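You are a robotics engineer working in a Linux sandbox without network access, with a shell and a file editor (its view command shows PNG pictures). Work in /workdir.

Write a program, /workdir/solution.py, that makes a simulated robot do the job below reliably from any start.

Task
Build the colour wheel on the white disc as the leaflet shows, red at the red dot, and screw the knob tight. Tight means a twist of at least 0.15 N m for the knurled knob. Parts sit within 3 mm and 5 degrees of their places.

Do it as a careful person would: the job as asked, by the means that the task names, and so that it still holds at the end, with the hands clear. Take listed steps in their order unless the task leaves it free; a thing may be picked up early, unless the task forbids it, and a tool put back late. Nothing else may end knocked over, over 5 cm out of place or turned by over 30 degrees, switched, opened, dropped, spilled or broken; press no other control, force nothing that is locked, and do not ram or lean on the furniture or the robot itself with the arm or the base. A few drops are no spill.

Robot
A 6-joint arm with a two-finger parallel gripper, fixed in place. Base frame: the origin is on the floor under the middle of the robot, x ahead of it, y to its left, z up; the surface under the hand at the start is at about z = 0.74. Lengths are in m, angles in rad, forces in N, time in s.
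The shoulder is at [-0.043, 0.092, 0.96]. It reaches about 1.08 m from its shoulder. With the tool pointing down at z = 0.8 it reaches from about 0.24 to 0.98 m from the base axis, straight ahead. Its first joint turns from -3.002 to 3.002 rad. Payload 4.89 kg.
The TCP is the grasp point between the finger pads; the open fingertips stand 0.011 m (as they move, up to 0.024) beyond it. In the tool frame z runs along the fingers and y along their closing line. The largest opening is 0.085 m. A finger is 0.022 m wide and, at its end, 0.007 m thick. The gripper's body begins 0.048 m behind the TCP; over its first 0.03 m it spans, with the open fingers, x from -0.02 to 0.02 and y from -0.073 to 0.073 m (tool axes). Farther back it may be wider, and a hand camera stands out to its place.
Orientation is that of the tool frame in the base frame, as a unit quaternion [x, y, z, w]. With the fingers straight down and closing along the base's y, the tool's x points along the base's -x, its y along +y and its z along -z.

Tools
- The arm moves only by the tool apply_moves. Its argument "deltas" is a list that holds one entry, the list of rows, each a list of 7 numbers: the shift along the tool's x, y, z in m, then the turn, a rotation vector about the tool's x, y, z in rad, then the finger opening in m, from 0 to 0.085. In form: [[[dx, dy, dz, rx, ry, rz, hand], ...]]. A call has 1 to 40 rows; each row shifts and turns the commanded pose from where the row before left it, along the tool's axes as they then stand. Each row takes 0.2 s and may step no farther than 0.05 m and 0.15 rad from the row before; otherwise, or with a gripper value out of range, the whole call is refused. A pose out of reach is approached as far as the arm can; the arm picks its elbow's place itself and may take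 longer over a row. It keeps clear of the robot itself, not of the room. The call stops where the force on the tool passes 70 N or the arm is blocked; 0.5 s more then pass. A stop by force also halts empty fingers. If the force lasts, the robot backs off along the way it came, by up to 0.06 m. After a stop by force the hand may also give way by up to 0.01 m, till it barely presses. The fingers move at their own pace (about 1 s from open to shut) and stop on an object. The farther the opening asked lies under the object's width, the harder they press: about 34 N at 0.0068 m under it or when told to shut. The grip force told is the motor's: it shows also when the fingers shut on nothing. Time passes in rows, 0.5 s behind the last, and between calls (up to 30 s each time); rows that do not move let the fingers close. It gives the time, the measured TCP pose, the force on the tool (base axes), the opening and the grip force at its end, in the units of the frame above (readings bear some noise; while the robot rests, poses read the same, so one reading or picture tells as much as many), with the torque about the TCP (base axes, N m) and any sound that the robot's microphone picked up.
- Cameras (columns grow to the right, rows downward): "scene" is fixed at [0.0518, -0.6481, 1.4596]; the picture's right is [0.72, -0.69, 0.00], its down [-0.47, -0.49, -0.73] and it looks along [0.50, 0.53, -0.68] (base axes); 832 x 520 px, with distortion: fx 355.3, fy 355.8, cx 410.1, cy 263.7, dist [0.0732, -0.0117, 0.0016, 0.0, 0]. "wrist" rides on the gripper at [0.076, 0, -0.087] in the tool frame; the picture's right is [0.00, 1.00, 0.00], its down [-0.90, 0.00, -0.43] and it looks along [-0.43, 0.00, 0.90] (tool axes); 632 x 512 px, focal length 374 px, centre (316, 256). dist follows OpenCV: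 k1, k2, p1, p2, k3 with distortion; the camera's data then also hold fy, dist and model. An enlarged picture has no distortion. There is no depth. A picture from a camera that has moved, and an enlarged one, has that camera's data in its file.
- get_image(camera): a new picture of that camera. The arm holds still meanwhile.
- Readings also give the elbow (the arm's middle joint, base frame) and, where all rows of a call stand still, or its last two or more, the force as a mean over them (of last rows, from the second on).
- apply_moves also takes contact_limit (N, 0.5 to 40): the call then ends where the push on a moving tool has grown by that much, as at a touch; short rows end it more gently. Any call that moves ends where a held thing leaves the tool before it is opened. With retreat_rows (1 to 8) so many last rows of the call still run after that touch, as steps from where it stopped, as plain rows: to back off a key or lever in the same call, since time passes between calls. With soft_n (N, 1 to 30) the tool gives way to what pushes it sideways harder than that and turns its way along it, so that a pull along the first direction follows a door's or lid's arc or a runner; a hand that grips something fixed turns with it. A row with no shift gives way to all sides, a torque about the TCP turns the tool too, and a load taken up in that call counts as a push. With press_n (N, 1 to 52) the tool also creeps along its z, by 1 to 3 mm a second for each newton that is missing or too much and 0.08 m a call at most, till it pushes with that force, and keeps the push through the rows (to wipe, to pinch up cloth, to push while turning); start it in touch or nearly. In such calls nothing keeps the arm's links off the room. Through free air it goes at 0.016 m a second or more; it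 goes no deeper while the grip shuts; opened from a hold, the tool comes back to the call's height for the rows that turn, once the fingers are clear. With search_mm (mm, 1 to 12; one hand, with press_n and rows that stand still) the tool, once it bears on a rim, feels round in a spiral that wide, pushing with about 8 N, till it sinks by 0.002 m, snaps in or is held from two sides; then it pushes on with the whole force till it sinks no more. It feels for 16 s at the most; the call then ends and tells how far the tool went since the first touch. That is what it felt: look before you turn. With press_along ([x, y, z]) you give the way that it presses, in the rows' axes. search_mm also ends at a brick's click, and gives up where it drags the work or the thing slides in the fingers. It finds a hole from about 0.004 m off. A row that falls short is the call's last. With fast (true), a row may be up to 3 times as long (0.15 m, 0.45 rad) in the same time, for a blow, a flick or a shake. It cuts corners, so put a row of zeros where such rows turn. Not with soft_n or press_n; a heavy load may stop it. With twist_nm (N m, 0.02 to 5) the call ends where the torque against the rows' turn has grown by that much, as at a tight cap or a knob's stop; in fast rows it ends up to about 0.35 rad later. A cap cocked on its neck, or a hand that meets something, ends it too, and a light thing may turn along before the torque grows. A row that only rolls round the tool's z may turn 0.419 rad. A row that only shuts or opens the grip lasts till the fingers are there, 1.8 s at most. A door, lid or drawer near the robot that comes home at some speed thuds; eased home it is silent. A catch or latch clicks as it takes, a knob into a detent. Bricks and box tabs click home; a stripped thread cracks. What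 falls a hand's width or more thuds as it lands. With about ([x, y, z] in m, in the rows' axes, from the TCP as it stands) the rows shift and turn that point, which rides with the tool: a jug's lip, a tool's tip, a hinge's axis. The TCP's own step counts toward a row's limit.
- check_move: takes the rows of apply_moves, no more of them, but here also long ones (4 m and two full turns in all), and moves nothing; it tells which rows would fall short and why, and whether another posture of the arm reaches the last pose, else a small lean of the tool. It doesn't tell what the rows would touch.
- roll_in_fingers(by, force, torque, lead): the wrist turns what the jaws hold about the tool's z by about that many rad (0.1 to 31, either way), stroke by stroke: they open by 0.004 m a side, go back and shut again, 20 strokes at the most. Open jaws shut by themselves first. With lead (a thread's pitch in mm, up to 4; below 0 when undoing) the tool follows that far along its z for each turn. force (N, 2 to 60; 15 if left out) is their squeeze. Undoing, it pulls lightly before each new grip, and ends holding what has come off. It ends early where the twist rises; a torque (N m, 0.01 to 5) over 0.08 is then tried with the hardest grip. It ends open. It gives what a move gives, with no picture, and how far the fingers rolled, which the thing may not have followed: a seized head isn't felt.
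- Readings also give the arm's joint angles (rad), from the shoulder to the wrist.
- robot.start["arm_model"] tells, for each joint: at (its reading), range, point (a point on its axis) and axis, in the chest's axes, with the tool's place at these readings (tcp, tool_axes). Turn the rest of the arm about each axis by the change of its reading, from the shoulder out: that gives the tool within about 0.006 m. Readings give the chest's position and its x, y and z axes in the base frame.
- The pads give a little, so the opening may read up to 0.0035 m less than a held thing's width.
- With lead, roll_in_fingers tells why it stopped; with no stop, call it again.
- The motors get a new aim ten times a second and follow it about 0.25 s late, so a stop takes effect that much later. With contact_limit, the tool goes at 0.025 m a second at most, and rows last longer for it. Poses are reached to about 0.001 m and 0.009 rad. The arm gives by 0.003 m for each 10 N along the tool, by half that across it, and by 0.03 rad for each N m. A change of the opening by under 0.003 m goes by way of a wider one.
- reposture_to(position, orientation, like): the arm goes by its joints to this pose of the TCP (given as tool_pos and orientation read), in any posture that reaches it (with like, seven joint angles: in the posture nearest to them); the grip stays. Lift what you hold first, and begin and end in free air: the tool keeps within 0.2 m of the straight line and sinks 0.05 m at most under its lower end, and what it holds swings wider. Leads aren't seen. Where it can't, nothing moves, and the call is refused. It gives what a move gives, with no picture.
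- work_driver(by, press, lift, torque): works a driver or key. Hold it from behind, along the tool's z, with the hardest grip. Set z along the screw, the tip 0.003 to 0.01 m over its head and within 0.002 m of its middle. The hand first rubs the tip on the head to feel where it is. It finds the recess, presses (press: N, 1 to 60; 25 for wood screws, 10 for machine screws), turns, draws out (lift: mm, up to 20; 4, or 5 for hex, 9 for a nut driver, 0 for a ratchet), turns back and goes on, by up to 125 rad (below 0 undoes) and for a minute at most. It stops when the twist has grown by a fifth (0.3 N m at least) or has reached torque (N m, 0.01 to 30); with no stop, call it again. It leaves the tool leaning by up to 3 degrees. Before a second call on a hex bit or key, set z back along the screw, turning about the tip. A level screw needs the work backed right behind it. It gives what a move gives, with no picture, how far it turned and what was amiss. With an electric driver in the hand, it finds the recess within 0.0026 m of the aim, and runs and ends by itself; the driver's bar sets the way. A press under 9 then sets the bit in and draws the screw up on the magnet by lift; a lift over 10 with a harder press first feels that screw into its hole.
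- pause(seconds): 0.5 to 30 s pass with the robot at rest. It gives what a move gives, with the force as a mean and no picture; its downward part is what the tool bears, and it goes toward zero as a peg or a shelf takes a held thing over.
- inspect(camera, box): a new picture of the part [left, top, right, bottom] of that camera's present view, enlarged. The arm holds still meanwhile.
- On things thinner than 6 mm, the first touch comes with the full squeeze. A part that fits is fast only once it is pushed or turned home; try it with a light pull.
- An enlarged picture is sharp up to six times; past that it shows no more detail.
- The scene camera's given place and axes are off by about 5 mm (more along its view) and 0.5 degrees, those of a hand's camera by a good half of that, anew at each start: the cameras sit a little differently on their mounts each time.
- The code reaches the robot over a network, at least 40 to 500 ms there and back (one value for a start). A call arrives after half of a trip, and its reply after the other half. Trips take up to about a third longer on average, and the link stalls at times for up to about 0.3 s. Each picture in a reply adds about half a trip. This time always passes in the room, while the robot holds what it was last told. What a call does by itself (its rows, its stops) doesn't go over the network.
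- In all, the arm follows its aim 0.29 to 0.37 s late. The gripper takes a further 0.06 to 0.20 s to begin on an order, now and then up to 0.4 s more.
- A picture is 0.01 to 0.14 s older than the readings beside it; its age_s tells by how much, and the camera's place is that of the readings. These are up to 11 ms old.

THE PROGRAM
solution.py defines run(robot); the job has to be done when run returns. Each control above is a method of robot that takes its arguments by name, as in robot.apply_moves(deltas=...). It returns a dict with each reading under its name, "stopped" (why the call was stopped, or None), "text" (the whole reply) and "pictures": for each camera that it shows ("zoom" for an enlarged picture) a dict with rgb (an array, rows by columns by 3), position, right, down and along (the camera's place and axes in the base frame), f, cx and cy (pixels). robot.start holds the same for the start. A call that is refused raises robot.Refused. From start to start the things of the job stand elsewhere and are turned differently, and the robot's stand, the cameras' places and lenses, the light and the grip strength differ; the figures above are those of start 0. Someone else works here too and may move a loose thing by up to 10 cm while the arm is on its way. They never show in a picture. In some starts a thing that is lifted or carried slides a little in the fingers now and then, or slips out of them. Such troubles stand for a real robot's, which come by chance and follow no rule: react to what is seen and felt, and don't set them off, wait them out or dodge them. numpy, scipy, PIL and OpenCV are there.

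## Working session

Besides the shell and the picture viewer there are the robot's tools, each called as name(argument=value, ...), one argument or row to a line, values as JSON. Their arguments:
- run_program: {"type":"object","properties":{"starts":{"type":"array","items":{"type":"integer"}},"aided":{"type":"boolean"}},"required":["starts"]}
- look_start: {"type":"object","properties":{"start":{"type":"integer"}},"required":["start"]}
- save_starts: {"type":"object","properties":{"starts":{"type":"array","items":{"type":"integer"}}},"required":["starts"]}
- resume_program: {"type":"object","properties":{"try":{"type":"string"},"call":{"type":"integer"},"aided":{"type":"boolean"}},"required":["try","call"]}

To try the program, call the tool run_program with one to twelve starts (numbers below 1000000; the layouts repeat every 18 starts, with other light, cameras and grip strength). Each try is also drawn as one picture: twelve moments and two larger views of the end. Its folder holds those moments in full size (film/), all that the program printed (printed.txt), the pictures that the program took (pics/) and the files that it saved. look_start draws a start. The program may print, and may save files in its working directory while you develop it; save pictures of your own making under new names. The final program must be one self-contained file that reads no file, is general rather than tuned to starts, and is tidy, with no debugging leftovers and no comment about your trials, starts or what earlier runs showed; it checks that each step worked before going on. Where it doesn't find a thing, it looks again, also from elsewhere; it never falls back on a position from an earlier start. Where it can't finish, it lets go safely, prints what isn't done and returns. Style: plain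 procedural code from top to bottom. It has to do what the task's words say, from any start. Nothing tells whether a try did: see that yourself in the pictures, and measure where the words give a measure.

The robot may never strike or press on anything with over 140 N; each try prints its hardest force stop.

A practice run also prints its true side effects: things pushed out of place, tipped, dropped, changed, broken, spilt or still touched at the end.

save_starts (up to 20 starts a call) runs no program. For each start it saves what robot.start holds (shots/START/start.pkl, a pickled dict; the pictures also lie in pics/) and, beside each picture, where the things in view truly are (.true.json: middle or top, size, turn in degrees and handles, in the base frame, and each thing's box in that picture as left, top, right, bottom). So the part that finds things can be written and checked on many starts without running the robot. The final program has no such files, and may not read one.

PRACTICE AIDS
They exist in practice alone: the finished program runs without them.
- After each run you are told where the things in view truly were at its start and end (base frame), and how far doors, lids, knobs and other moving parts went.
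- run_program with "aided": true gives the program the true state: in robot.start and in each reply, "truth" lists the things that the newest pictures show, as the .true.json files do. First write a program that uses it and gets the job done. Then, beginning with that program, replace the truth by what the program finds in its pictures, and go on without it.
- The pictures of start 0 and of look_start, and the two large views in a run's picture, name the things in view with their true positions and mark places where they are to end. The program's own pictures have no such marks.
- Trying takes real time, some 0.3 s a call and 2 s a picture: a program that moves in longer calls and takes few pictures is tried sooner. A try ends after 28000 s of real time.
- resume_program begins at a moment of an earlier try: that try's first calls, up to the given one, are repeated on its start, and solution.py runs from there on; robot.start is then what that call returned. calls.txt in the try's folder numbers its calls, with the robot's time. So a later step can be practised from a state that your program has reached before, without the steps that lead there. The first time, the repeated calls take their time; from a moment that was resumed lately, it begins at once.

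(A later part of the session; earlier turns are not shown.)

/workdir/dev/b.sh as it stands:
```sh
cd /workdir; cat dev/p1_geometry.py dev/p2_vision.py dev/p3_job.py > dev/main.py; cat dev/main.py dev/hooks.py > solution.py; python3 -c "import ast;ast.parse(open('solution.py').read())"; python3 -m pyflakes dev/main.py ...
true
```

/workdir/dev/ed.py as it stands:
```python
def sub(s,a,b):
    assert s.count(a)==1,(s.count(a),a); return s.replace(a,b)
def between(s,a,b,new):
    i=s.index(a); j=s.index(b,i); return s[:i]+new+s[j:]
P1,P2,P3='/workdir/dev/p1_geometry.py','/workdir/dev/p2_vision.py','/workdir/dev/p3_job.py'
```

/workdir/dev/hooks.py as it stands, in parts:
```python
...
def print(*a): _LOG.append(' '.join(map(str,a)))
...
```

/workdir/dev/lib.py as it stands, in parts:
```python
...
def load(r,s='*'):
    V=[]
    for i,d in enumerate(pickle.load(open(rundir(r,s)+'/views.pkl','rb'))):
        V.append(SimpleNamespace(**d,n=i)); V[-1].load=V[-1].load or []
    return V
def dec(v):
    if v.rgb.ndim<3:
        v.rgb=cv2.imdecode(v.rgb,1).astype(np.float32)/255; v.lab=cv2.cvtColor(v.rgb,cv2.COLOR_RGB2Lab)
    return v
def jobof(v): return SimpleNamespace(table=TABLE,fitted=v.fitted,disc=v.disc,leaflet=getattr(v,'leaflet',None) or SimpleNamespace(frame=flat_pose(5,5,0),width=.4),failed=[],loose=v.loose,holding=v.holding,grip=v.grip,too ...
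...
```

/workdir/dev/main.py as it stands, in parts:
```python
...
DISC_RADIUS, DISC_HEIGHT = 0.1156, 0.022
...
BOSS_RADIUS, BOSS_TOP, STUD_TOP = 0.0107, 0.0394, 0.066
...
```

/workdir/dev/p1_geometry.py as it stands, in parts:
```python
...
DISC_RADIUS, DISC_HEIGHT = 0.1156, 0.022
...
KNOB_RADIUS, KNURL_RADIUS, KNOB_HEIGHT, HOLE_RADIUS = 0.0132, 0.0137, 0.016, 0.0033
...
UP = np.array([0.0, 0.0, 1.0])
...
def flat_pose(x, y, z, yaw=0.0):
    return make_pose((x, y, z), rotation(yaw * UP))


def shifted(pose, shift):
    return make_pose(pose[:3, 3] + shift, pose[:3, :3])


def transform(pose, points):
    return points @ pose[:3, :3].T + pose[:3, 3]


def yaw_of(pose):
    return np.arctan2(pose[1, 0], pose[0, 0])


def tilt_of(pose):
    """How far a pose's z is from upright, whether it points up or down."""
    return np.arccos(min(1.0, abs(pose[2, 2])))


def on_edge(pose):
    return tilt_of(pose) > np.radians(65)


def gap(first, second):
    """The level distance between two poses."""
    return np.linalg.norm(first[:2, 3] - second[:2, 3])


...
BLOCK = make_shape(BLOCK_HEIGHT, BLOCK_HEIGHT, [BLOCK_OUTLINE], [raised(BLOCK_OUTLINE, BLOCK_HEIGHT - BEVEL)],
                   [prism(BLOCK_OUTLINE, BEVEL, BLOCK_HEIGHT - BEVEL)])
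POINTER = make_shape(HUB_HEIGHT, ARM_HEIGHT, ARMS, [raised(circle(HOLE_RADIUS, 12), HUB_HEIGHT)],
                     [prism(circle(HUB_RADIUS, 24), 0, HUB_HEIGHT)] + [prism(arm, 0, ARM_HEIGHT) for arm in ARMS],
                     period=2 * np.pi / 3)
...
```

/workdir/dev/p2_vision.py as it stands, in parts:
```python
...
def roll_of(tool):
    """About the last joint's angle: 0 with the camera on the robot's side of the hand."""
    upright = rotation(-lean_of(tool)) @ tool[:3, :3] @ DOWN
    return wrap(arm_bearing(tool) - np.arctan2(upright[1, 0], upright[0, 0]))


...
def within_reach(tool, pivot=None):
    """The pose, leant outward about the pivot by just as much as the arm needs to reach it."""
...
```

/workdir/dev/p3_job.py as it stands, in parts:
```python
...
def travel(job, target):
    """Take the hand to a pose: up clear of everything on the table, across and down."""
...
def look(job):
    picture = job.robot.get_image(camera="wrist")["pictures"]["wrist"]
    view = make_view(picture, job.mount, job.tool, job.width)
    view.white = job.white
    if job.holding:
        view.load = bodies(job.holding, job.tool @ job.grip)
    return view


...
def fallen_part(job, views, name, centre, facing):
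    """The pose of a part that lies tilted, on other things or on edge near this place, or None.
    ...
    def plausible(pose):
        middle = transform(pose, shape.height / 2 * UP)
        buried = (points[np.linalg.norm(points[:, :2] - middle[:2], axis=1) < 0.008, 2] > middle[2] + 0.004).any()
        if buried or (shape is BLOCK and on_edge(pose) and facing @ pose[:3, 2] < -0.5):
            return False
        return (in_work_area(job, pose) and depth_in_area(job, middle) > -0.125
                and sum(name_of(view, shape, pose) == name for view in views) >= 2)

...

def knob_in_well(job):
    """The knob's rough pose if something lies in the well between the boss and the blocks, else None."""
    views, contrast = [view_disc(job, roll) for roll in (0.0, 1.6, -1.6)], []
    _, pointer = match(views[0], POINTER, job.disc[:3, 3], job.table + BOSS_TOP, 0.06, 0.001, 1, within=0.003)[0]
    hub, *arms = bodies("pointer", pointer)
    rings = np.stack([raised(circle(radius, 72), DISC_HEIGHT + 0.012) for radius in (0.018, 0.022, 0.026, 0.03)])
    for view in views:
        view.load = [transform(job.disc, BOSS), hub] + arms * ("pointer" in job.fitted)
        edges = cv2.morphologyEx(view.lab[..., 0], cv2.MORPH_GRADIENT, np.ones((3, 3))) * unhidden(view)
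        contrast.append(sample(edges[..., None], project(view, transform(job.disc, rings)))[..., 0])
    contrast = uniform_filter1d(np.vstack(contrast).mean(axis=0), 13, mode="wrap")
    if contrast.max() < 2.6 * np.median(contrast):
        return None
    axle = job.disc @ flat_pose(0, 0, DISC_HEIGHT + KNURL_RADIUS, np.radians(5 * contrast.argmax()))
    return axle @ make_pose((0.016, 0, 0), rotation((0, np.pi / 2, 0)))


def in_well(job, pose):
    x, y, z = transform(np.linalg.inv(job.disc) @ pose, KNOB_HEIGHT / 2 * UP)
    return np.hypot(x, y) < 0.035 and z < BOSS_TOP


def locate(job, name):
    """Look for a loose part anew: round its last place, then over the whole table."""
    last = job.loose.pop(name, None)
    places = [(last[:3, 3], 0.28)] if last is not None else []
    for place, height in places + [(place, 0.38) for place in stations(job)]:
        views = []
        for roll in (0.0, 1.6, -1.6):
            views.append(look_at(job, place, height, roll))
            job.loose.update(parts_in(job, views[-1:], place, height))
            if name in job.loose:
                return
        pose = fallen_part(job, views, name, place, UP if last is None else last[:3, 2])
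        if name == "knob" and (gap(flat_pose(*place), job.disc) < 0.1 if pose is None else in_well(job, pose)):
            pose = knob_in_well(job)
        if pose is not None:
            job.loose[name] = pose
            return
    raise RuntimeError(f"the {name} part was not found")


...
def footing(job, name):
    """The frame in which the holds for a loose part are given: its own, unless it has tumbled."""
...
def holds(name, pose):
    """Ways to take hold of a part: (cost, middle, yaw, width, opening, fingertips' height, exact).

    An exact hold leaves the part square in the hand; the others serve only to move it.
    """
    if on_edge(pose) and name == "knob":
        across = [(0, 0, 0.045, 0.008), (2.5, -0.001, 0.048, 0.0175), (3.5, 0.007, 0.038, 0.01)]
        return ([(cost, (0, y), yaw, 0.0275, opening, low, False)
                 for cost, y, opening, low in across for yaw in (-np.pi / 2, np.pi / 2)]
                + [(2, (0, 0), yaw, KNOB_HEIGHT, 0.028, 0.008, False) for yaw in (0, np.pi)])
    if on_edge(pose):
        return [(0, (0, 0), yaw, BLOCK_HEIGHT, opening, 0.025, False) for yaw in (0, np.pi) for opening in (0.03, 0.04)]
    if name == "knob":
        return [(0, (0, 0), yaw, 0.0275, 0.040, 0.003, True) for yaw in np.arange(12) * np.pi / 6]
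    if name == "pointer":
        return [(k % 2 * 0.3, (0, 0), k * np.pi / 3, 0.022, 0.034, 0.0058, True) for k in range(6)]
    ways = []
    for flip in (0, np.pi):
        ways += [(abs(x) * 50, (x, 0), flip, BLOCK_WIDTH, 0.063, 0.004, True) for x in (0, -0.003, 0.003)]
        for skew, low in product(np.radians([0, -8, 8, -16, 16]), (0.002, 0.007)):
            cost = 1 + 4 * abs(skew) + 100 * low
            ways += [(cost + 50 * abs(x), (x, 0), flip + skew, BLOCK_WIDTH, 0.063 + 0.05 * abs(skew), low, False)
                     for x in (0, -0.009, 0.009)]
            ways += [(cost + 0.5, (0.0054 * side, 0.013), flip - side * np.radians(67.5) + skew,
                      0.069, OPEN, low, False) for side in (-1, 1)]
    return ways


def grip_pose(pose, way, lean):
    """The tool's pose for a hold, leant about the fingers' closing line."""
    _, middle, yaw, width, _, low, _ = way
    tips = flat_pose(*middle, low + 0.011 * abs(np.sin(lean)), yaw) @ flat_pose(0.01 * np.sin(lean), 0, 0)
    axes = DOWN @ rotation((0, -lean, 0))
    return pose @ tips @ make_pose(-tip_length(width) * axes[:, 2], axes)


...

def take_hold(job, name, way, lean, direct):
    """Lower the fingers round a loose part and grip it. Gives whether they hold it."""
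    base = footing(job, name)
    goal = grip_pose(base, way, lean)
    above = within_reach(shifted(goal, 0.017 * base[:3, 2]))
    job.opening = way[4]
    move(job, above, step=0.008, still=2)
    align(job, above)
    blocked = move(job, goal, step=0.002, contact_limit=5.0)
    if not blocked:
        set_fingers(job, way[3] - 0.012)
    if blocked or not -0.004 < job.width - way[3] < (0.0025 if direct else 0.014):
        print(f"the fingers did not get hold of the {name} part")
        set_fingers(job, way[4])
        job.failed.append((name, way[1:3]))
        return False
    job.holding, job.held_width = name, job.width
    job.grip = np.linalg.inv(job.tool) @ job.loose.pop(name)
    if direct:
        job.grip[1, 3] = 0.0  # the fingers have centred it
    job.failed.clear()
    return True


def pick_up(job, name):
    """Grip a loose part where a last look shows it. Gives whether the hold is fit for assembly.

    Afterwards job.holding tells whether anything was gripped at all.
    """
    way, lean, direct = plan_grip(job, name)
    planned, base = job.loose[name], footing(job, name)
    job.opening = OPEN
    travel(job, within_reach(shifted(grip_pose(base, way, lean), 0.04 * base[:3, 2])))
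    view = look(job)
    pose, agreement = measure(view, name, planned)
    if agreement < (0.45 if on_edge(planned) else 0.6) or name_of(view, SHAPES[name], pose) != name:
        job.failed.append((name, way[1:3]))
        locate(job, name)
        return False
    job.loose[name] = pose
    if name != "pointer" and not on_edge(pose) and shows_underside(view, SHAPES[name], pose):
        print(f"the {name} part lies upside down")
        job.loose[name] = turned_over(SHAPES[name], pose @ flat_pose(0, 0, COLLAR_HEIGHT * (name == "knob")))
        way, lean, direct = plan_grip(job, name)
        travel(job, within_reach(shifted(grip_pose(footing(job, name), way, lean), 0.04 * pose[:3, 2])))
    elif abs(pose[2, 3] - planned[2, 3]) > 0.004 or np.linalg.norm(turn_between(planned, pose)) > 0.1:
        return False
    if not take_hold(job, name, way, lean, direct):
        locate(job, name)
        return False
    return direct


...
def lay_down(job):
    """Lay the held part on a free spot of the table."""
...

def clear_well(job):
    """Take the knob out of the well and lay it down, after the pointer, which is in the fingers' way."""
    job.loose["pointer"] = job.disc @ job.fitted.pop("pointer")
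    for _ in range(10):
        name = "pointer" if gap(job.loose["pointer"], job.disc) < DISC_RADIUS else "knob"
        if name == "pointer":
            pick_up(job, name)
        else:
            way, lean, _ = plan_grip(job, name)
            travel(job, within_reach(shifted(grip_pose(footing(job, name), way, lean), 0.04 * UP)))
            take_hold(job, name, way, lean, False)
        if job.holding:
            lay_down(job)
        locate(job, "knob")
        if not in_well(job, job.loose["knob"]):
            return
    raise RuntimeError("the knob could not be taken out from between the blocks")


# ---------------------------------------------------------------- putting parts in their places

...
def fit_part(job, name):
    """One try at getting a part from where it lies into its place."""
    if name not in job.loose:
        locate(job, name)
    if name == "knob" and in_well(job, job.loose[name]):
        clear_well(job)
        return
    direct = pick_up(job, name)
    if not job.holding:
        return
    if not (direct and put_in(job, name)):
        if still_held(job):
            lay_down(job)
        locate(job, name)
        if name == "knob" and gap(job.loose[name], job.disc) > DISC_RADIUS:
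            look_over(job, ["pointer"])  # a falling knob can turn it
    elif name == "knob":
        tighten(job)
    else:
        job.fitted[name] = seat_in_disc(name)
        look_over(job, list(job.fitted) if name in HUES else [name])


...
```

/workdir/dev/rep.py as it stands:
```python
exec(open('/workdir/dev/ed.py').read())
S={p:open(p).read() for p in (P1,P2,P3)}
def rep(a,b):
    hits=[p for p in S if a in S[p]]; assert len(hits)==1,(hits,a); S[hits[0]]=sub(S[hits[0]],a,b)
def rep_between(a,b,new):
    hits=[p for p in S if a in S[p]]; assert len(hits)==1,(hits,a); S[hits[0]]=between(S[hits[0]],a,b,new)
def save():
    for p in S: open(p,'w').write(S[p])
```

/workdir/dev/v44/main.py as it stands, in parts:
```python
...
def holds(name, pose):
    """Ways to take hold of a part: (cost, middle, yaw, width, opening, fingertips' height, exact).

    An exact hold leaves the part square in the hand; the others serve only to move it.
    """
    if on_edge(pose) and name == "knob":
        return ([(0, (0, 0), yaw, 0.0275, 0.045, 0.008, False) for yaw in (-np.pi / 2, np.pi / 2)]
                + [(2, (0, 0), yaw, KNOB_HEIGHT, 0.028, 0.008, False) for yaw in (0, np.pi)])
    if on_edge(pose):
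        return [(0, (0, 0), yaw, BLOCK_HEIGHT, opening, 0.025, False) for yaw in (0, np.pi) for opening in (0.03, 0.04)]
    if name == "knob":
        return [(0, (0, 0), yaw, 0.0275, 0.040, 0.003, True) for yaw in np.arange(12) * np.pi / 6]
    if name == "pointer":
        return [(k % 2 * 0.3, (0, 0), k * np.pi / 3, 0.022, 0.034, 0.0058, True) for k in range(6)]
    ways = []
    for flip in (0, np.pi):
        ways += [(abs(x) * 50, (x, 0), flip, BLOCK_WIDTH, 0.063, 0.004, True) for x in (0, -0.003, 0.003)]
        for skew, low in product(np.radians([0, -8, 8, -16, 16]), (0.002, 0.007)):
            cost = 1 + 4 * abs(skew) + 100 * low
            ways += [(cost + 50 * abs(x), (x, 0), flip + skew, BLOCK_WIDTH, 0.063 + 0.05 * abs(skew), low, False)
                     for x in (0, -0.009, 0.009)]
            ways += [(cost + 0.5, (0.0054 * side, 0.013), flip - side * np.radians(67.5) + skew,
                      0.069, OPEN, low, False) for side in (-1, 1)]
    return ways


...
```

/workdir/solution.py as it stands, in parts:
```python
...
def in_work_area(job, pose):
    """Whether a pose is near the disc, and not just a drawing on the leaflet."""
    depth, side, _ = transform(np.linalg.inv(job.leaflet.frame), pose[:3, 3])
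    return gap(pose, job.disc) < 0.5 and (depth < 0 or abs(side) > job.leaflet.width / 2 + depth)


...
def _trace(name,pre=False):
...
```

View /workdir/dev/a.png

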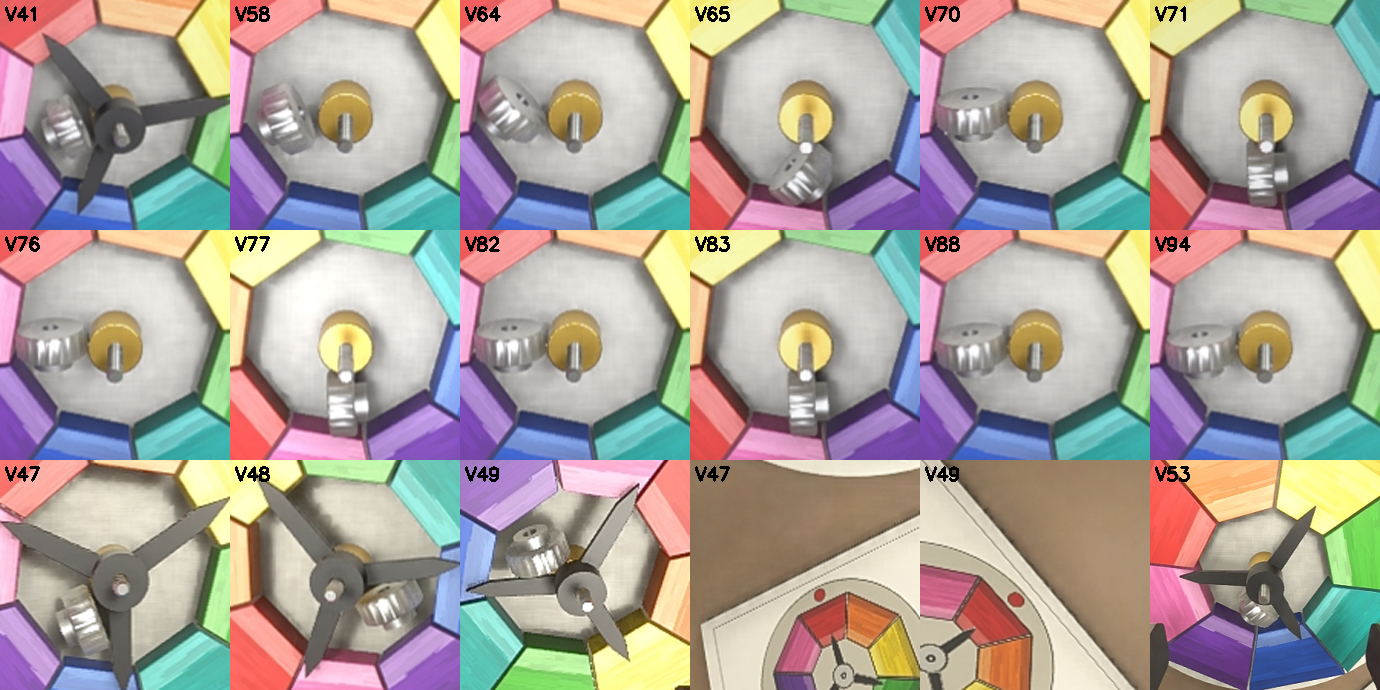

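```bash
cd /workdir; cat > /tmp/e4.py <<'E'
exec(open('/workdir/dev/rep.py').read())
rep('''        if buried or (shape is BLOCK and on_edge(pose) and facing @ pose[:3, 2] < -0.5):
''','''        if (buried and shape is not POINTER) or (shape is BLOCK and on_edge(pose) and facing @ pose[:3, 2] < -0.5):
''')
rep('''        across = [(0, 0, 0.045, 0.008), (2.5, -0.001, 0.048, 0.0175), (3.5, 0.007, 0.038, 0.01)]
        return ([(cost, (0, y), yaw, 0.0275, opening, low, False)
                 for cost, y, opening, low in across for yaw in (-np.pi / 2, np.pi / 2)]
''','''        return ([(0, (0, 0), yaw, 0.0275, 0.045, 0.008, False) for yaw in (-np.pi / 2, np.pi / 2)]
''')
rep('''def knob_in_well(job):
    """The knob's rough pose if something lies in the well between the boss and the blocks, else None."""
''','''def knob_in_well(job, glimpsed):
    """The knob's rough pose if it lies in the well between the boss and the blocks, else None."""
''')
rep("    if contrast.max() < 2.6 * np.median(contrast):","    if not glimpsed and contrast.max() < 2.6 * np.median(contrast):")
rep('''        if name == "knob" and (gap(flat_pose(*place), job.disc) < 0.1 if pose is None else in_well(job, pose)):
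            pose = knob_in_well(job)
''','''        if name == "knob" and (gap(flat_pose(*place), job.disc) < 0.1 if pose is None else in_well(job, pose)):
            pose = knob_in_well(job, glimpsed=pose is not None)
''')
rep_between('''    for _ in range(10):
        name = "pointer" if''','''        if job.holding:
            lay_down(job)
        locate(job, "knob")''','''    deep, shallow = (0.007, 0.0275, 0.038, 0.01), (-0.001, KNOB_HEIGHT, 0.048, 0.0175)
    for y, *fingers in [shallow, deep] * 5:
        if gap(job.loose["pointer"], job.disc) < DISC_RADIUS:
            pick_up(job, "pointer")
        else:
            base, ways = footing(job, "knob"), [(0, (0, y), yaw, *fingers, False) for yaw in (-np.pi / 2, np.pi / 2)]
            way = min(ways, key=lambda way: abs(roll_of(grip_pose(base, way, 0.0))))
            travel(job, within_reach(shifted(grip_pose(base, way, 0.0), 0.04 * UP)))
            take_hold(job, "knob", way, 0.0, False)
''')
save()
E
python3 /tmp/e4.py; sh dev/b.sh; python3 - <<'E'
exec(open('/workdir/dev/lib.py').read())
V=load(45,48); views=[dec(v) for v in V[54:57]]; job=jobof(views[0])
job.area=cv2.convexHull(np.float32([p[:2,3] for p in [V[12].disc,*V[12].loose.values()]]))
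print(job.loose.keys(),job.fitted.keys())
t0=time.time(); p=fallen_part(job,views,'pointer',job.disc[:3,3],UP); print(None if p is None else (p[:3,3].round(4),np.degrees(yaw_of(p)),np.degrees(tilt_of(p))),time.time()-t0)
print([(t['centre'],t['yaw']) for t in views[0].truth if 'pointer' in t['name']])
print('false knob in leaflet frame',transform(np.linalg.inv(job.leaflet.frame),np.array([.4729,.865,.75])),job.leaflet.width)
views=[dec(v) for v in V[47:50]]; job2=jobof(views[0]); job2.area=job.area
_f=fit; A=[]
def fit(*a,**k): r=_f(*a,**k); A.append(r); return r
p=fallen_part(job2,views,'knob',job.disc[:3,3],UP); print(p[:3,3],[round(a,2) for q,a in A if q is p])
# nearest real parts to the leaflet's foot
for d in sorted(glob.glob('/workdir/runs/0[34]*_start*/views.pkl'))[-40:]:
    try: v=[x for x in pickle.load(open(d,'rb')) if x.get('leaflet')][0]
    except Exception: continue
    L=np.array([transform(np.linalg.inv(v['leaflet'].frame),p[:3,3]) for p in v['loose'].values()]); L=L[abs(L[:,1])<v['leaflet'].width/2+.03]
    print('%.3f'%L[:,0].max(),end=' ')
E
```

```text
dict_keys(['knob']) dict_keys(['red', 'orange', 'yellow', 'green', 'teal', 'blue', 'purple', 'pink'])
(array([0.346 , 0.7201, 0.7799]), np.float64(62.017453320828395), np.float64(0.1717094723483381)) 20.23214316368103
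[([0.333, 0.719, 0.786], -88.0)]
false knob in leaflet frame [-0.00587041 -0.1255426   0.01      ] 0.42888230400278043Traceback (most recent call last):
  File "<stdin>", line 11, in <module>
TypeError: 'NoneType' object is not subscriptable
```

```bash
cd /workdir; python3 - <<'E'
exec(open('/workdir/dev/lib.py').read())
R=[]
for d in sorted(glob.glob('/workdir/runs/0[34]*_start*/views.pkl'))[-45:]:
    try: v=[x for x in pickle.load(open(d,'rb')) if x.get('leaflet')][0]
    except Exception: continue
    L=np.array([transform(np.linalg.inv(v['leaflet'].frame),p[:3,3]) for p in v['loose'].values()]); L=L[abs(L[:,1])<v['leaflet'].width/2+.03]
    R.append(L[:,0].max())
print(len(R),np.sort(R)[::-1][:12].round(3))
E
cat > /tmp/e5.py <<'E'
exec(open('/workdir/dev/rep.py').read())
rep("(depth < 0 or abs(side)","(depth < -0.012 or abs(side)")
save()
E
python3 /tmp/e5.py; sh dev/b.sh; cat dev/drop.py >> solution.py; cat >> solution.py <<'E'
_STOP=False; _N={'*':0,'pointer':0,'knob':1}; _R={'*':(.05,.16),'pointer':(0,.2),'knob':(0,.025)}
_trace('clear_well',True); _trace('knob_in_well'); _trace('take_hold')
E
cat > dev/well.sh <<'E'
for d in runs/$1_start*; do echo == $d; awk '/DROP knob/{p=1} p' $d/log.txt | grep "DROP\|knob_in_well\|take_hold\|fallen_part.*= <\|slipped\|upside\|stopped:\|wheel is" | sed 's/^ *//; s/take_hold/hold/; s/, 0.0000//; s/fallen_part/fp/; s/knob_in_well ()/well/; s/the knob part//' | cut -c1-60 | head -24 | tr '\n' ';'; echo; done
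E
```

```text
41 [-0.058 -0.058 -0.06  -0.061 -0.061 -0.062 -0.064 -0.064 -0.064 -0.064
 -0.07  -0.07 ]
```

run_program(
  starts=[47,48,50,51,52,53],
  aided=true,
)

```text
start 47: the program ran to its end; ended at 876 s after 300 calls; force stops 0; side effects: none; picture: runs/046_start47/film.png
truly, at the start (base frame, m): wheel disc middle [0.691, -0.183, 0.773], turned -91.0 degrees; red colour block middle [0.597, -0.364, 0.748], turned -97.0 degrees; orange colour block middle [0.767, -0.001, 0.748], turned -127.0 degrees; yellow colour block middle [0.592, -0.515, 0.748], turned -32.0 degrees; green colour block middle [0.488, 0.028, 0.748], turned -123.0 degrees; teal colour block middle [0.416, -0.166, 0.748], turned 83.0 degrees; blue colour block middle [0.727, 0.125, 0.748], turned -29.0 degrees; purple colour block middle [0.606, -0.001, 0.748], turned -73.0 degrees; pink colour block middle [0.69, -0.413, 0.748], turned -78.0 degrees; three-armed pointer middle [0.505, -0.205, 0.747], turned 90.0 degrees; knurled knob middle [0.468, -0.358, 0.748], turned -176.0 degrees
truly, at the end (base frame, m): wheel disc middle [0.691, -0.182, 0.773], turned -91.0 degrees; red colour block middle [0.625, -0.181, 0.77], turned 89.0 degrees; orange colour block middle [0.645, -0.135, 0.77], turned 44.0 degrees; yellow colour block middle [0.691, -0.116, 0.77], turned -1.0 degrees; green colour block middle [0.738, -0.136, 0.77], turned -46.0 degrees; teal colour block middle [0.757, -0.183, 0.77], turned -91.0 degrees; blue colour block middle [0.737, -0.229, 0.77], turned -136.0 degrees; purple colour block middle [0.69, -0.248, 0.77], turned 179.0 degrees; pink colour block middle [0.644, -0.228, 0.77], turned 135.0 degrees; three-armed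 pointer middle [0.697, -0.193, 0.786], turned 30.0 degrees; knurled knob middle [0.691, -0.182, 0.801], turned -113.0 degrees; leaflet middle [0.929, -0.18, 0.873], turned -90.0 degrees
['the wheel is built and the knob is tight']

start 48: the program ran to its end; ended at 960 s after 360 calls; force stops 0; side effects: none; picture: runs/046_start48/film.png
truly, at the start (base frame, m): wheel disc middle [0.347, 0.719, 0.773], turned 4.0 degrees; red colour block middle [0.522, 0.543, 0.748], turned 72.0 degrees; orange colour block middle [0.151, 0.667, 0.748], turned -15.0 degrees; yellow colour block middle [0.638, 0.852, 0.748], turned 40.0 degrees; green colour block middle [0.127, 0.475, 0.748], turned 32.0 degrees; teal colour block middle [0.388, 0.465, 0.748], turned 81.0 degrees; blue colour block middle [0.062, 0.878, 0.748], turned -80.0 degrees; purple colour block middle [0.017, 0.616, 0.748], turned 92.0 degrees; pink colour block middle [0.568, 0.756, 0.748], turned 171.0 degrees; three-armed pointer middle [0.266, 0.495, 0.747], turned -80.0 degrees; knurled knob middle [0.589, 0.554, 0.748], turned -5.0 degrees
truly, at the end (base frame, m): wheel disc middle [0.345, 0.719, 0.773], turned 4.0 degrees; red colour block middle [0.35, 0.653, 0.77], turned -176.0 degrees; orange colour block middle [0.302, 0.669, 0.77], turned 139.0 degrees; yellow colour block middle [0.28, 0.715, 0.77], turned 94.0 degrees; green colour block middle [0.296, 0.762, 0.77], turned 49.0 degrees; teal colour block middle [0.341, 0.785, 0.77], turned 4.0 degrees; blue colour block middle [0.389, 0.769, 0.77], turned -41.0 degrees; purple colour block middle [0.411, 0.723, 0.77], turned -86.0 degrees; pink colour block middle [0.395, 0.676, 0.77], turned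 -131.0 degrees; three-armed pointer middle [0.334, 0.725, 0.786], turned -116.0 degrees; knurled knob middle [0.345, 0.719, 0.801], turned 123.0 degrees; leaflet middle [0.345, 0.965, 0.873], turned -1.0 degrees; thumb nut middle [0.745, 0.705, 0.748], turned 0.0 degrees; pressure block middle [0.745, 0.635, 0.747], turned 4.0 degrees
['the wheel is built and the knob is tight']

start 50: the program ran to its end; ended at 1239 s after 407 calls; force stops 0; side effects: none; picture: runs/046_start50/film.png
truly, at the start (base frame, m): wheel disc middle [0.657, -0.196, 0.773], turned -88.0 degrees; red colour block middle [0.585, -0.371, 0.748], turned -87.0 degrees; orange colour block middle [0.692, 0.025, 0.748], turned 95.0 degrees; yellow colour block middle [0.767, -0.378, 0.748], turned -97.0 degrees; green colour block middle [0.446, 0.033, 0.748], turned -100.0 degrees; teal colour block middle [0.456, -0.344, 0.748], turned -32.0 degrees; blue colour block middle [0.552, -0.006, 0.748], turned 68.0 degrees; purple colour block middle [0.418, -0.129, 0.748], turned 123.0 degrees; pink colour block middle [0.679, -0.405, 0.748], turned 71.0 degrees; three-armed pointer middle [0.455, -0.24, 0.747], turned 11.0 degrees; knurled knob middle [0.597, -0.465, 0.748], turned 62.0 degrees; brass spacer middle [0.52, -0.595, 0.746], turned -95.0 degrees; brass spacer middle [0.52, -0.655, 0.746], turned -85.0 degrees; pressure block middle [0.585, -0.595, 0.747], turned -86.0 degrees
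truly, at the end (base frame, m): wheel disc middle [0.657, -0.195, 0.773], turned -88.0 degrees; red colour block middle [0.591, -0.196, 0.77], turned 91.0 degrees; orange colour block middle [0.609, -0.149, 0.77], turned 47.0 degrees; yellow colour block middle [0.655, -0.129, 0.77], turned 1.0 degrees; green colour block middle [0.702, -0.147, 0.77], turned -43.0 degrees; teal colour block middle [0.723, -0.193, 0.77], turned -89.0 degrees; blue colour block middle [0.705, -0.24, 0.77], turned -133.0 degrees; purple colour block middle [0.659, -0.261, 0.77], turned -178.0 degrees; pink colour block middle [0.611, -0.243, 0.77], turned 137.0 degrees; three-armed pointer middle [0.664, -0.205, 0.786], turned 32.0 degrees; knurled knob middle [0.657, -0.195, 0.801], turned 64.0 degrees; leaflet middle [0.929, -0.18, 0.873], turned -90.0 degrees; thumb nut middle [0.655, -0.595, 0.748], turned -90.0 degrees; pressure block middle [0.585, -0.595, 0.747], turned -86.0 degrees
['the wheel is built and the knob is tight']

start 51: the program ran to its end; ended at 1279 s after 456 calls; force stops 0; side effects: none; picture: runs/046_start51/film.png
truly, at the start (base frame, m): wheel disc middle [0.678, 0.441, 0.773], turned -45.0 degrees; red colour block middle [0.804, 0.281, 0.748], turned 19.0 degrees; orange colour block middle [0.559, 0.58, 0.748], turned 59.0 degrees; yellow colour block middle [1.038, 0.358, 0.748], turned 50.0 degrees; green colour block middle [0.406, 0.374, 0.748], turned 3.0 degrees; teal colour block middle [0.865, 0.19, 0.748], turned -10.0 degrees; blue colour block middle [0.505, 0.697, 0.748], turned 119.0 degrees; purple colour block middle [0.444, 0.513, 0.748], turned -36.0 degrees; pink colour block middle [0.892, 0.353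, 0.748], turned 89.0 degrees; three-armed pointer middle [0.509, 0.283, 0.747], turned 172.0 degrees; knurled knob middle [0.603, 0.225, 0.748], turned -173.0 degrees
truly, at the end (base frame, m): wheel disc middle [0.677, 0.441, 0.773], turned -46.0 degrees; red colour block middle [0.629, 0.395, 0.77], turned 134.0 degrees; orange colour block middle [0.611, 0.442, 0.77], turned 89.0 degrees; yellow colour block middle [0.631, 0.488, 0.77], turned 44.0 degrees; green colour block middle [0.678, 0.507, 0.77], turned -1.0 degrees; teal colour block middle [0.724, 0.487, 0.77], turned -46.0 degrees; blue colour block middle [0.742, 0.44, 0.77], turned -91.0 degrees; purple colour block middle [0.722, 0.394, 0.77], turned -136.0 degrees; pink colour block middle [0.675, 0.375, 0.77], turned 179.0 degrees; three-armed pointer middle [0.689, 0.438, 0.786], turned 74.0 degrees; knurled knob middle [0.677, 0.441, 0.801], turned -177.0 degrees; leaflet middle [0.883, 0.615, 0.873], turned -47.0 degrees
['the wheel is built and the knob is tight']

start 52: the program ran to its end; ended at 1154 s after 417 calls; force stops 0; side effects: none; picture: runs/046_start52/film.png
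truly, at the start (base frame, m): wheel disc middle [0.743, 0.3, 0.773], turned -39.0 degrees; red colour block middle [0.891, 0.117, 0.748], turned -47.0 degrees; orange colour block middle [0.572, 0.145, 0.748], turned 37.0 degrees; yellow colour block middle [1.007, 0.152, 0.748], turned -48.0 degrees; green colour block middle [0.385, 0.336, 0.748], turned -128.0 degrees; teal colour block middle [0.687, -0.047, 0.748], turned 87.0 degrees; blue colour block middle [0.587, 0.625, 0.748], turned 165.0 degrees; purple colour block middle [0.46, 0.431, 0.748], turned 132.0 degrees; pink colour block middle [0.84, 0.008, 0.748], turned 70.0 degrees; three-armed pointer middle [0.53, 0.238, 0.747], turned 130.0 degrees; knurled knob middle [0.655, 0.109, 0.748], turned -5.0 degrees
truly, at the end (base frame, m): wheel disc middle [0.742, 0.299, 0.773], turned -39.0 degrees; red colour block middle [0.701, 0.248, 0.77], turned 141.0 degrees; orange colour block middle [0.676, 0.292, 0.77], turned 96.0 degrees; yellow colour block middle [0.69, 0.34, 0.77], turned 51.0 degrees; green colour block middle [0.735, 0.365, 0.77], turned 7.0 degrees; teal colour block middle [0.783, 0.351, 0.77], turned -39.0 degrees; blue colour block middle [0.807, 0.307, 0.77], turned -84.0 degrees; purple colour block middle [0.794, 0.258, 0.77], turned -129.0 degrees; pink colour block middle [0.749, 0.234, 0.77], turned -174.0 degrees; three-armed pointer middle [0.734, 0.289, 0.786], turned -38.0 degrees; knurled knob middle [0.742, 0.299, 0.801], turned -10.0 degrees; leaflet middle [0.89, 0.494, 0.873], turned -45.0 degrees; thumb nut middle [0.99, 0.007, 0.748], turned -45.0 degrees; pressure block middle [0.94, -0.042, 0.747], turned -41.0 degrees
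['the wheel is built and the knob is tight']

start 53: the program ran to its end; ended at 1306 s after 407 calls; force stops 0; side effects: none; picture: runs/046_start53/film.png
truly, at the start (base frame, m): wheel disc middle [0.678, 0.368, 0.773], turned -40.0 degrees; red colour block middle [0.569, 0.076, 0.748], turned 73.0 degrees; orange colour block middle [0.552, 0.509, 0.748], turned -41.0 degrees; yellow colour block middle [0.873, 0.281, 0.748], turned -49.0 degrees; green colour block middle [0.355, 0.377, 0.748], turned -91.0 degrees; teal colour block middle [0.811, 0.016, 0.748], turned 65.0 degrees; blue colour block middle [0.5, 0.611, 0.748], turned -46.0 degrees; purple colour block middle [0.449, 0.446, 0.748], turned -31.0 degrees; pink colour block middle [0.803, 0.218, 0.748], turned 118.0 degrees; three-armed pointer middle [0.487, 0.247, 0.747], turned -56.0 degrees; knurled knob middle [0.686, 0.143, 0.748], turned 72.0 degrees
truly, at the end (base frame, m): wheel disc middle [0.678, 0.368, 0.773], turned -40.0 degrees; red colour block middle [0.636, 0.317, 0.77], turned 140.0 degrees; orange colour block middle [0.613, 0.362, 0.77], turned 95.0 degrees; yellow colour block middle [0.628, 0.41, 0.77], turned 50.0 degrees; green colour block middle [0.673, 0.433, 0.77], turned 5.0 degrees; teal colour block middle [0.721, 0.418, 0.77], turned -40.0 degrees; blue colour block middle [0.744, 0.373, 0.77], turned -85.0 degrees; purple colour block middle [0.729, 0.325, 0.77], turned -130.0 degrees; pink colour block middle [0.684, 0.302, 0.77], turned -175.0 degrees; three-armed pointer middle [0.674, 0.379, 0.786], turned -160.0 degrees; knurled knob middle [0.678, 0.368, 0.801], turned 124.0 degrees; leaflet middle [0.854, 0.53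, 0.873], turned -45.0 degrees
['the wheel is built and the knob is tight']
```

```bash
cd /workdir; sh dev/well.sh 046
```

```text
== runs/046_start47
DROP knob V40 from 85 r=44 [0.657, -0.21, 0.786] tilt 0 [0.7; slipped out of the fingers;fp (knob) = <656.8 -209.1 778.3 y-7.5 t0.7>;hold (knob) = True;hold (knob) = True;! t=834 <690.9 -181.8 820.9 y121.2 t0.8> F [-0.4, 0.1, -0.5];! t=847 <690.8 -182.0 820.9 y115.1 t0.7> F [-0.5, 0.7, 0.0] ;! t=861 <690.8 -182.1 820.9 y111.3 t0.6> F [-0.1, 0.7, -0.2];the wheel is built and the knob is tight;
== runs/046_start48
DROP knob V46 from 56 r=159 [0.49, 0.652, 0.748] tilt 180 [0; slipped out of the fingers; lies upside down;hold (knob, -0.7854) = False; lies upside down;hold (knob, -0.7854) = True;fp (knob) = <518.9 563.2 754.5 y-95.0 t89.5>;hold (knob) = True; slipped out of the fingers;hold (knob) = True;! t=919 <345.2 719.1 822.7 y-91.5 t0.7> F [-0.5, 0.1, -0.4] ;! t=932 <345.3 719.1 822.9 y-98.8 t0.5> F [0.5, 1.0, 0.2] w ;! t=946 <345.3 719.1 823.0 y-101.4 t0.3> F [0.2, 0.3, -0.7] ;the wheel is built and the knob is tight;
== runs/046_start50
DROP knob V40 from 84 r=30 [0.649, -0.225, 0.773] tilt 41 [0; slipped out of the fingers;fp (knob) = <647.4 -229.9 767.9 y-10.3 t41.5>;well = <671.8 -199.2 775.7 y-13.5 t90.0>;hold (pointer) = True;fp (knob) = <647.4 -230.0 768.3 y-9.3 t42.5>;well = <652.9 -211.1 775.7 y-103.5 t90.0>;hold (knob) = True;well = None;fp (knob) = <728.7 -420.2 755.3 y156.1 t87.3>;hold (pointer) = True;hold (knob) = True;hold (knob) = True;! t=1197 <657.2 -194.8 821.1 y140.8 t0.3> F [-0.9, 0.8, 0.4];! t=1210 <657.1 -194.7 821.2 y137.5 t0.3> F [-0.5, -0.5, 0.4;! t=1223 <657.1 -194.6 821.3 y136.7 t0.4> F [0.1, -1.5, 0.5];the wheel is built and the knob is tight;
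== runs/046_start51
DROP knob V42 from 85 r=23 [0.665, 0.422, 0.773] tilt 40 [0.; slipped out of the fingers;fp (knob) = <700.2 462.6 775.0 y144.9 t72.9>;well = <667.9 428.2 775.6 y-126.1 t90.0>;fp (pointer) = <678.0 442.0 779.6 y70.4 t1.2>;fp (knob) = <667.5 427.2 768.7 y-3.7 t43.3>;well = <665.6 430.2 775.6 y-136.1 t90.0>;hold (pointer) = True;fp (knob) = <667.5 426.9 768.4 y-13.2 t42.7>;well = <667.1 428.9 775.6 y-131.1 t90.0>;hold (knob) = False;fp (knob) = <666.3 417.8 762.8 y10.2 t2.0>;well = <675.9 425.1 775.6 y-96.1 t90.0>;hold (knob) = False;fp (knob) = <666.2 417.8 762.7 y8.1 t2.2>;well = <671.8 426.1 775.6 y-111.1 t90.0>;hold (knob) = False;fp (knob) = <666.4 417.9 762.9 y51.7 t1.9>;well = <670.4 426.6 775.6 y-116.1 t90.0>;hold (knob) = True;hold (pointer) = True;hold (knob) = True;! t=1241 <676.3 441.2 820.8 y-126.3 t1.0> F [-0.3, -0.6, 0.2;! t=1254 <676.4 441.2 820.9 y-128.9 t0.9> F [0.4, -0.3, -0.3;
== runs/046_start52
DROP knob V44 from 85 r=25 [0.727, 0.28, 0.77] tilt 0 [0.762; slipped out of the fingers;fp (knob) = <726.6 283.2 770.5 y80.5 t16.8>;well = <732.5 287.8 775.5 y-128.4 t90.0>;fp (pointer) = <742.1 299.9 779.0 y48.8 t0.4>;fp (knob) = <726.8 280.9 762.5 y3.8 t1.3>;well = <728.2 293.0 775.5 y-153.4 t90.0>;hold (pointer) = True;fp (knob) = <726.2 280.7 761.7 y0.4 t1.3>;well = <732.6 287.7 775.5 y-128.4 t90.0>;hold (knob) = False;fp (knob) = <726.7 280.8 762.2 y-42.1 t0.6>;well = <732.5 287.8 775.5 y-128.4 t90.0>;hold (knob) = True;hold (pointer) = True;hold (knob) = True;! t=1116 <742.1 299.6 821.1 y165.8 t0.5> F [-0.9, 0.0, 0.1] ;! t=1129 <742.0 299.6 821.3 y158.1 t0.3> F [-0.5, 0.8, -0.2];! t=1142 <741.9 299.7 821.3 y155.1 t0.2> F [-0.6, 0.0, -0.4];the wheel is built and the knob is tight;
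== runs/046_start53
DROP knob V40 from 86 r=30 [0.682, 0.339, 0.773] tilt 39 [0.; slipped out of the fingers;fp (knob) = <683.1 334.5 767.3 y3.1 t40.6>;well = <680.7 352.6 775.5 y-84.9 t90.0>;fp (pointer) = <679.0 368.8 779.3 y98.6 t0.3>;fp (knob) = <683.0 334.5 767.2 y-20.8 t40.5>;well = <670.0 355.4 775.5 y-124.9 t90.0>;hold (pointer) = True;fp (knob) = <682.7 334.4 767.6 y-0.9 t41.0>;well = <681.7 353.0 775.5 y-79.9 t90.0>;hold (knob) = True;fp (knob) = <634.6 138.0 753.1 y-6.9 t88.5>;hold (pointer) = True;hold (knob) = True;hold (knob) = True;! t=1263 <678.0 367.8 820.9 y-126.3 t0.6> F [0.2, -0.4, -0.5;! t=1276 <678.0 367.8 821.0 y-129.3 t0.5> F [-0.8, 0.2, -0.3;! t=1290 <677.9 367.6 821.0 y-131.5 t0.5> F [0.7, -0.7, 0.5];the wheel is built and the knob is tight;
```

```bash
cd /workdir; cat > /tmp/e6.py <<'E'
exec(open('/workdir/dev/rep.py').read())
rep('''def knob_in_well(job, glimpsed):
    """The knob's rough pose if it lies in the well between the boss and the blocks, else None."""
''','''def knob_in_well(job):
    """The knob's rough pose if something lies in the well between the boss and the blocks, else None."""
''')
rep("    if not glimpsed and contrast.max() < 2.6 * np.median(contrast):","    if contrast.max() < 2.6 * np.median(contrast):")
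rep('''        if name == "knob" and (gap(flat_pose(*place), job.disc) < 0.1 if pose is None else in_well(job, pose)):
            pose = knob_in_well(job, glimpsed=pose is not None)
''','''        if pose is None and name == "knob" and gap(flat_pose(*place), job.disc) < 0.1:
            pose = knob_in_well(job)
''')
rep_between('''def in_well(job, pose):''','''def locate(job, name):''','')
rep('''def take_hold(job, name, way, lean, direct):
    """Lower the fingers round a loose part and grip it. Gives whether they hold it."""
    base = footing(job, name)
''','''def take_hold(job, name, base, way, lean=0.0, direct=False):
    """Lower the fingers round a loose part and grip it in a way given in this frame. Gives whether they hold it."""
''')
rep("    if not take_hold(job, name, way, lean, direct):","    if not take_hold(job, name, footing(job, name), way, lean, direct):")
rep_between('''def clear_well(job):''','''# ---------------------------------------------------------------- putting parts in their places''','''def bearing_in_well(job):
    """The loose knob's bearing in the disc's frame if it lies down between the boss and the blocks, else None."""
    x, y, z = transform(np.linalg.inv(job.disc) @ job.loose["knob"], KNOB_HEIGHT / 2 * UP)
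    return np.arctan2(y, x) if np.hypot(x, y) < 0.035 and z < BOSS_TOP else None


def clear_well(job):
    """Take the knob out of the well and lay it down, after the pointer, which is in the fingers' way.

    The fingers close along the well, by turns deep beside the boss and just over the blocks' tops.
    """
    job.loose["pointer"] = job.disc @ job.fitted.pop("pointer")
    for _ in range(10):
        if gap(job.loose["pointer"], job.disc) < DISC_RADIUS:
            pick_up(job, "pointer")
        else:
            out, *fingers = ((0.017, 0.0275, 0.038, 0.01), (0.025, KNOB_HEIGHT, 0.048, 0.0175))[len(job.failed) % 2]
            base = job.disc @ flat_pose(0, 0, DISC_HEIGHT, bearing_in_well(job))
            way = min(((0, (out, 0), yaw, *fingers, False) for yaw in (0, np.pi)),
                      key=lambda way: abs(roll_of(grip_pose(base, way, 0.0))))
            travel(job, within_reach(shifted(grip_pose(base, way, 0.0), 0.04 * UP)))
            take_hold(job, "knob", base, way)
        if job.holding:
            lay_down(job)
        locate(job, "knob")
        if bearing_in_well(job) is None:
            return
    raise RuntimeError("the knob could not be taken out from between the blocks")


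''')
rep('''    if name == "knob" and in_well(job, job.loose[name]):''','''    if name == "knob" and bearing_in_well(job) is not None:''')
save()
E
grep -c "glimpsed" dev/p3_job.py; python3 /tmp/e6.py; sh dev/b.sh; awk 'length>120' dev/main.py; grep -n "in_well" dev/p3_job.py; cat dev/drop.py >> solution.py; cat >> solution.py <<'E'
_STOP=False; _N={'*':0,'pointer':0,'knob':1}; _R={'*':(.05,.16),'pointer':(0,.2),'knob':(0,.025)}
_trace('clear_well',True); _trace('knob_in_well'); _trace('take_hold')
E
sed -i 's/| sed /| grep -v "^ *! " | sed /' dev/well.sh
```

```text
3
330:def knob_in_well(job):
360:            pose = knob_in_well(job)
617:def bearing_in_well(job):
634:            base = job.disc @ flat_pose(0, 0, DISC_HEIGHT, bearing_in_well(job))
642:        if bearing_in_well(job) is None:
778:    if name == "knob" and bearing_in_well(job) is not None:
```

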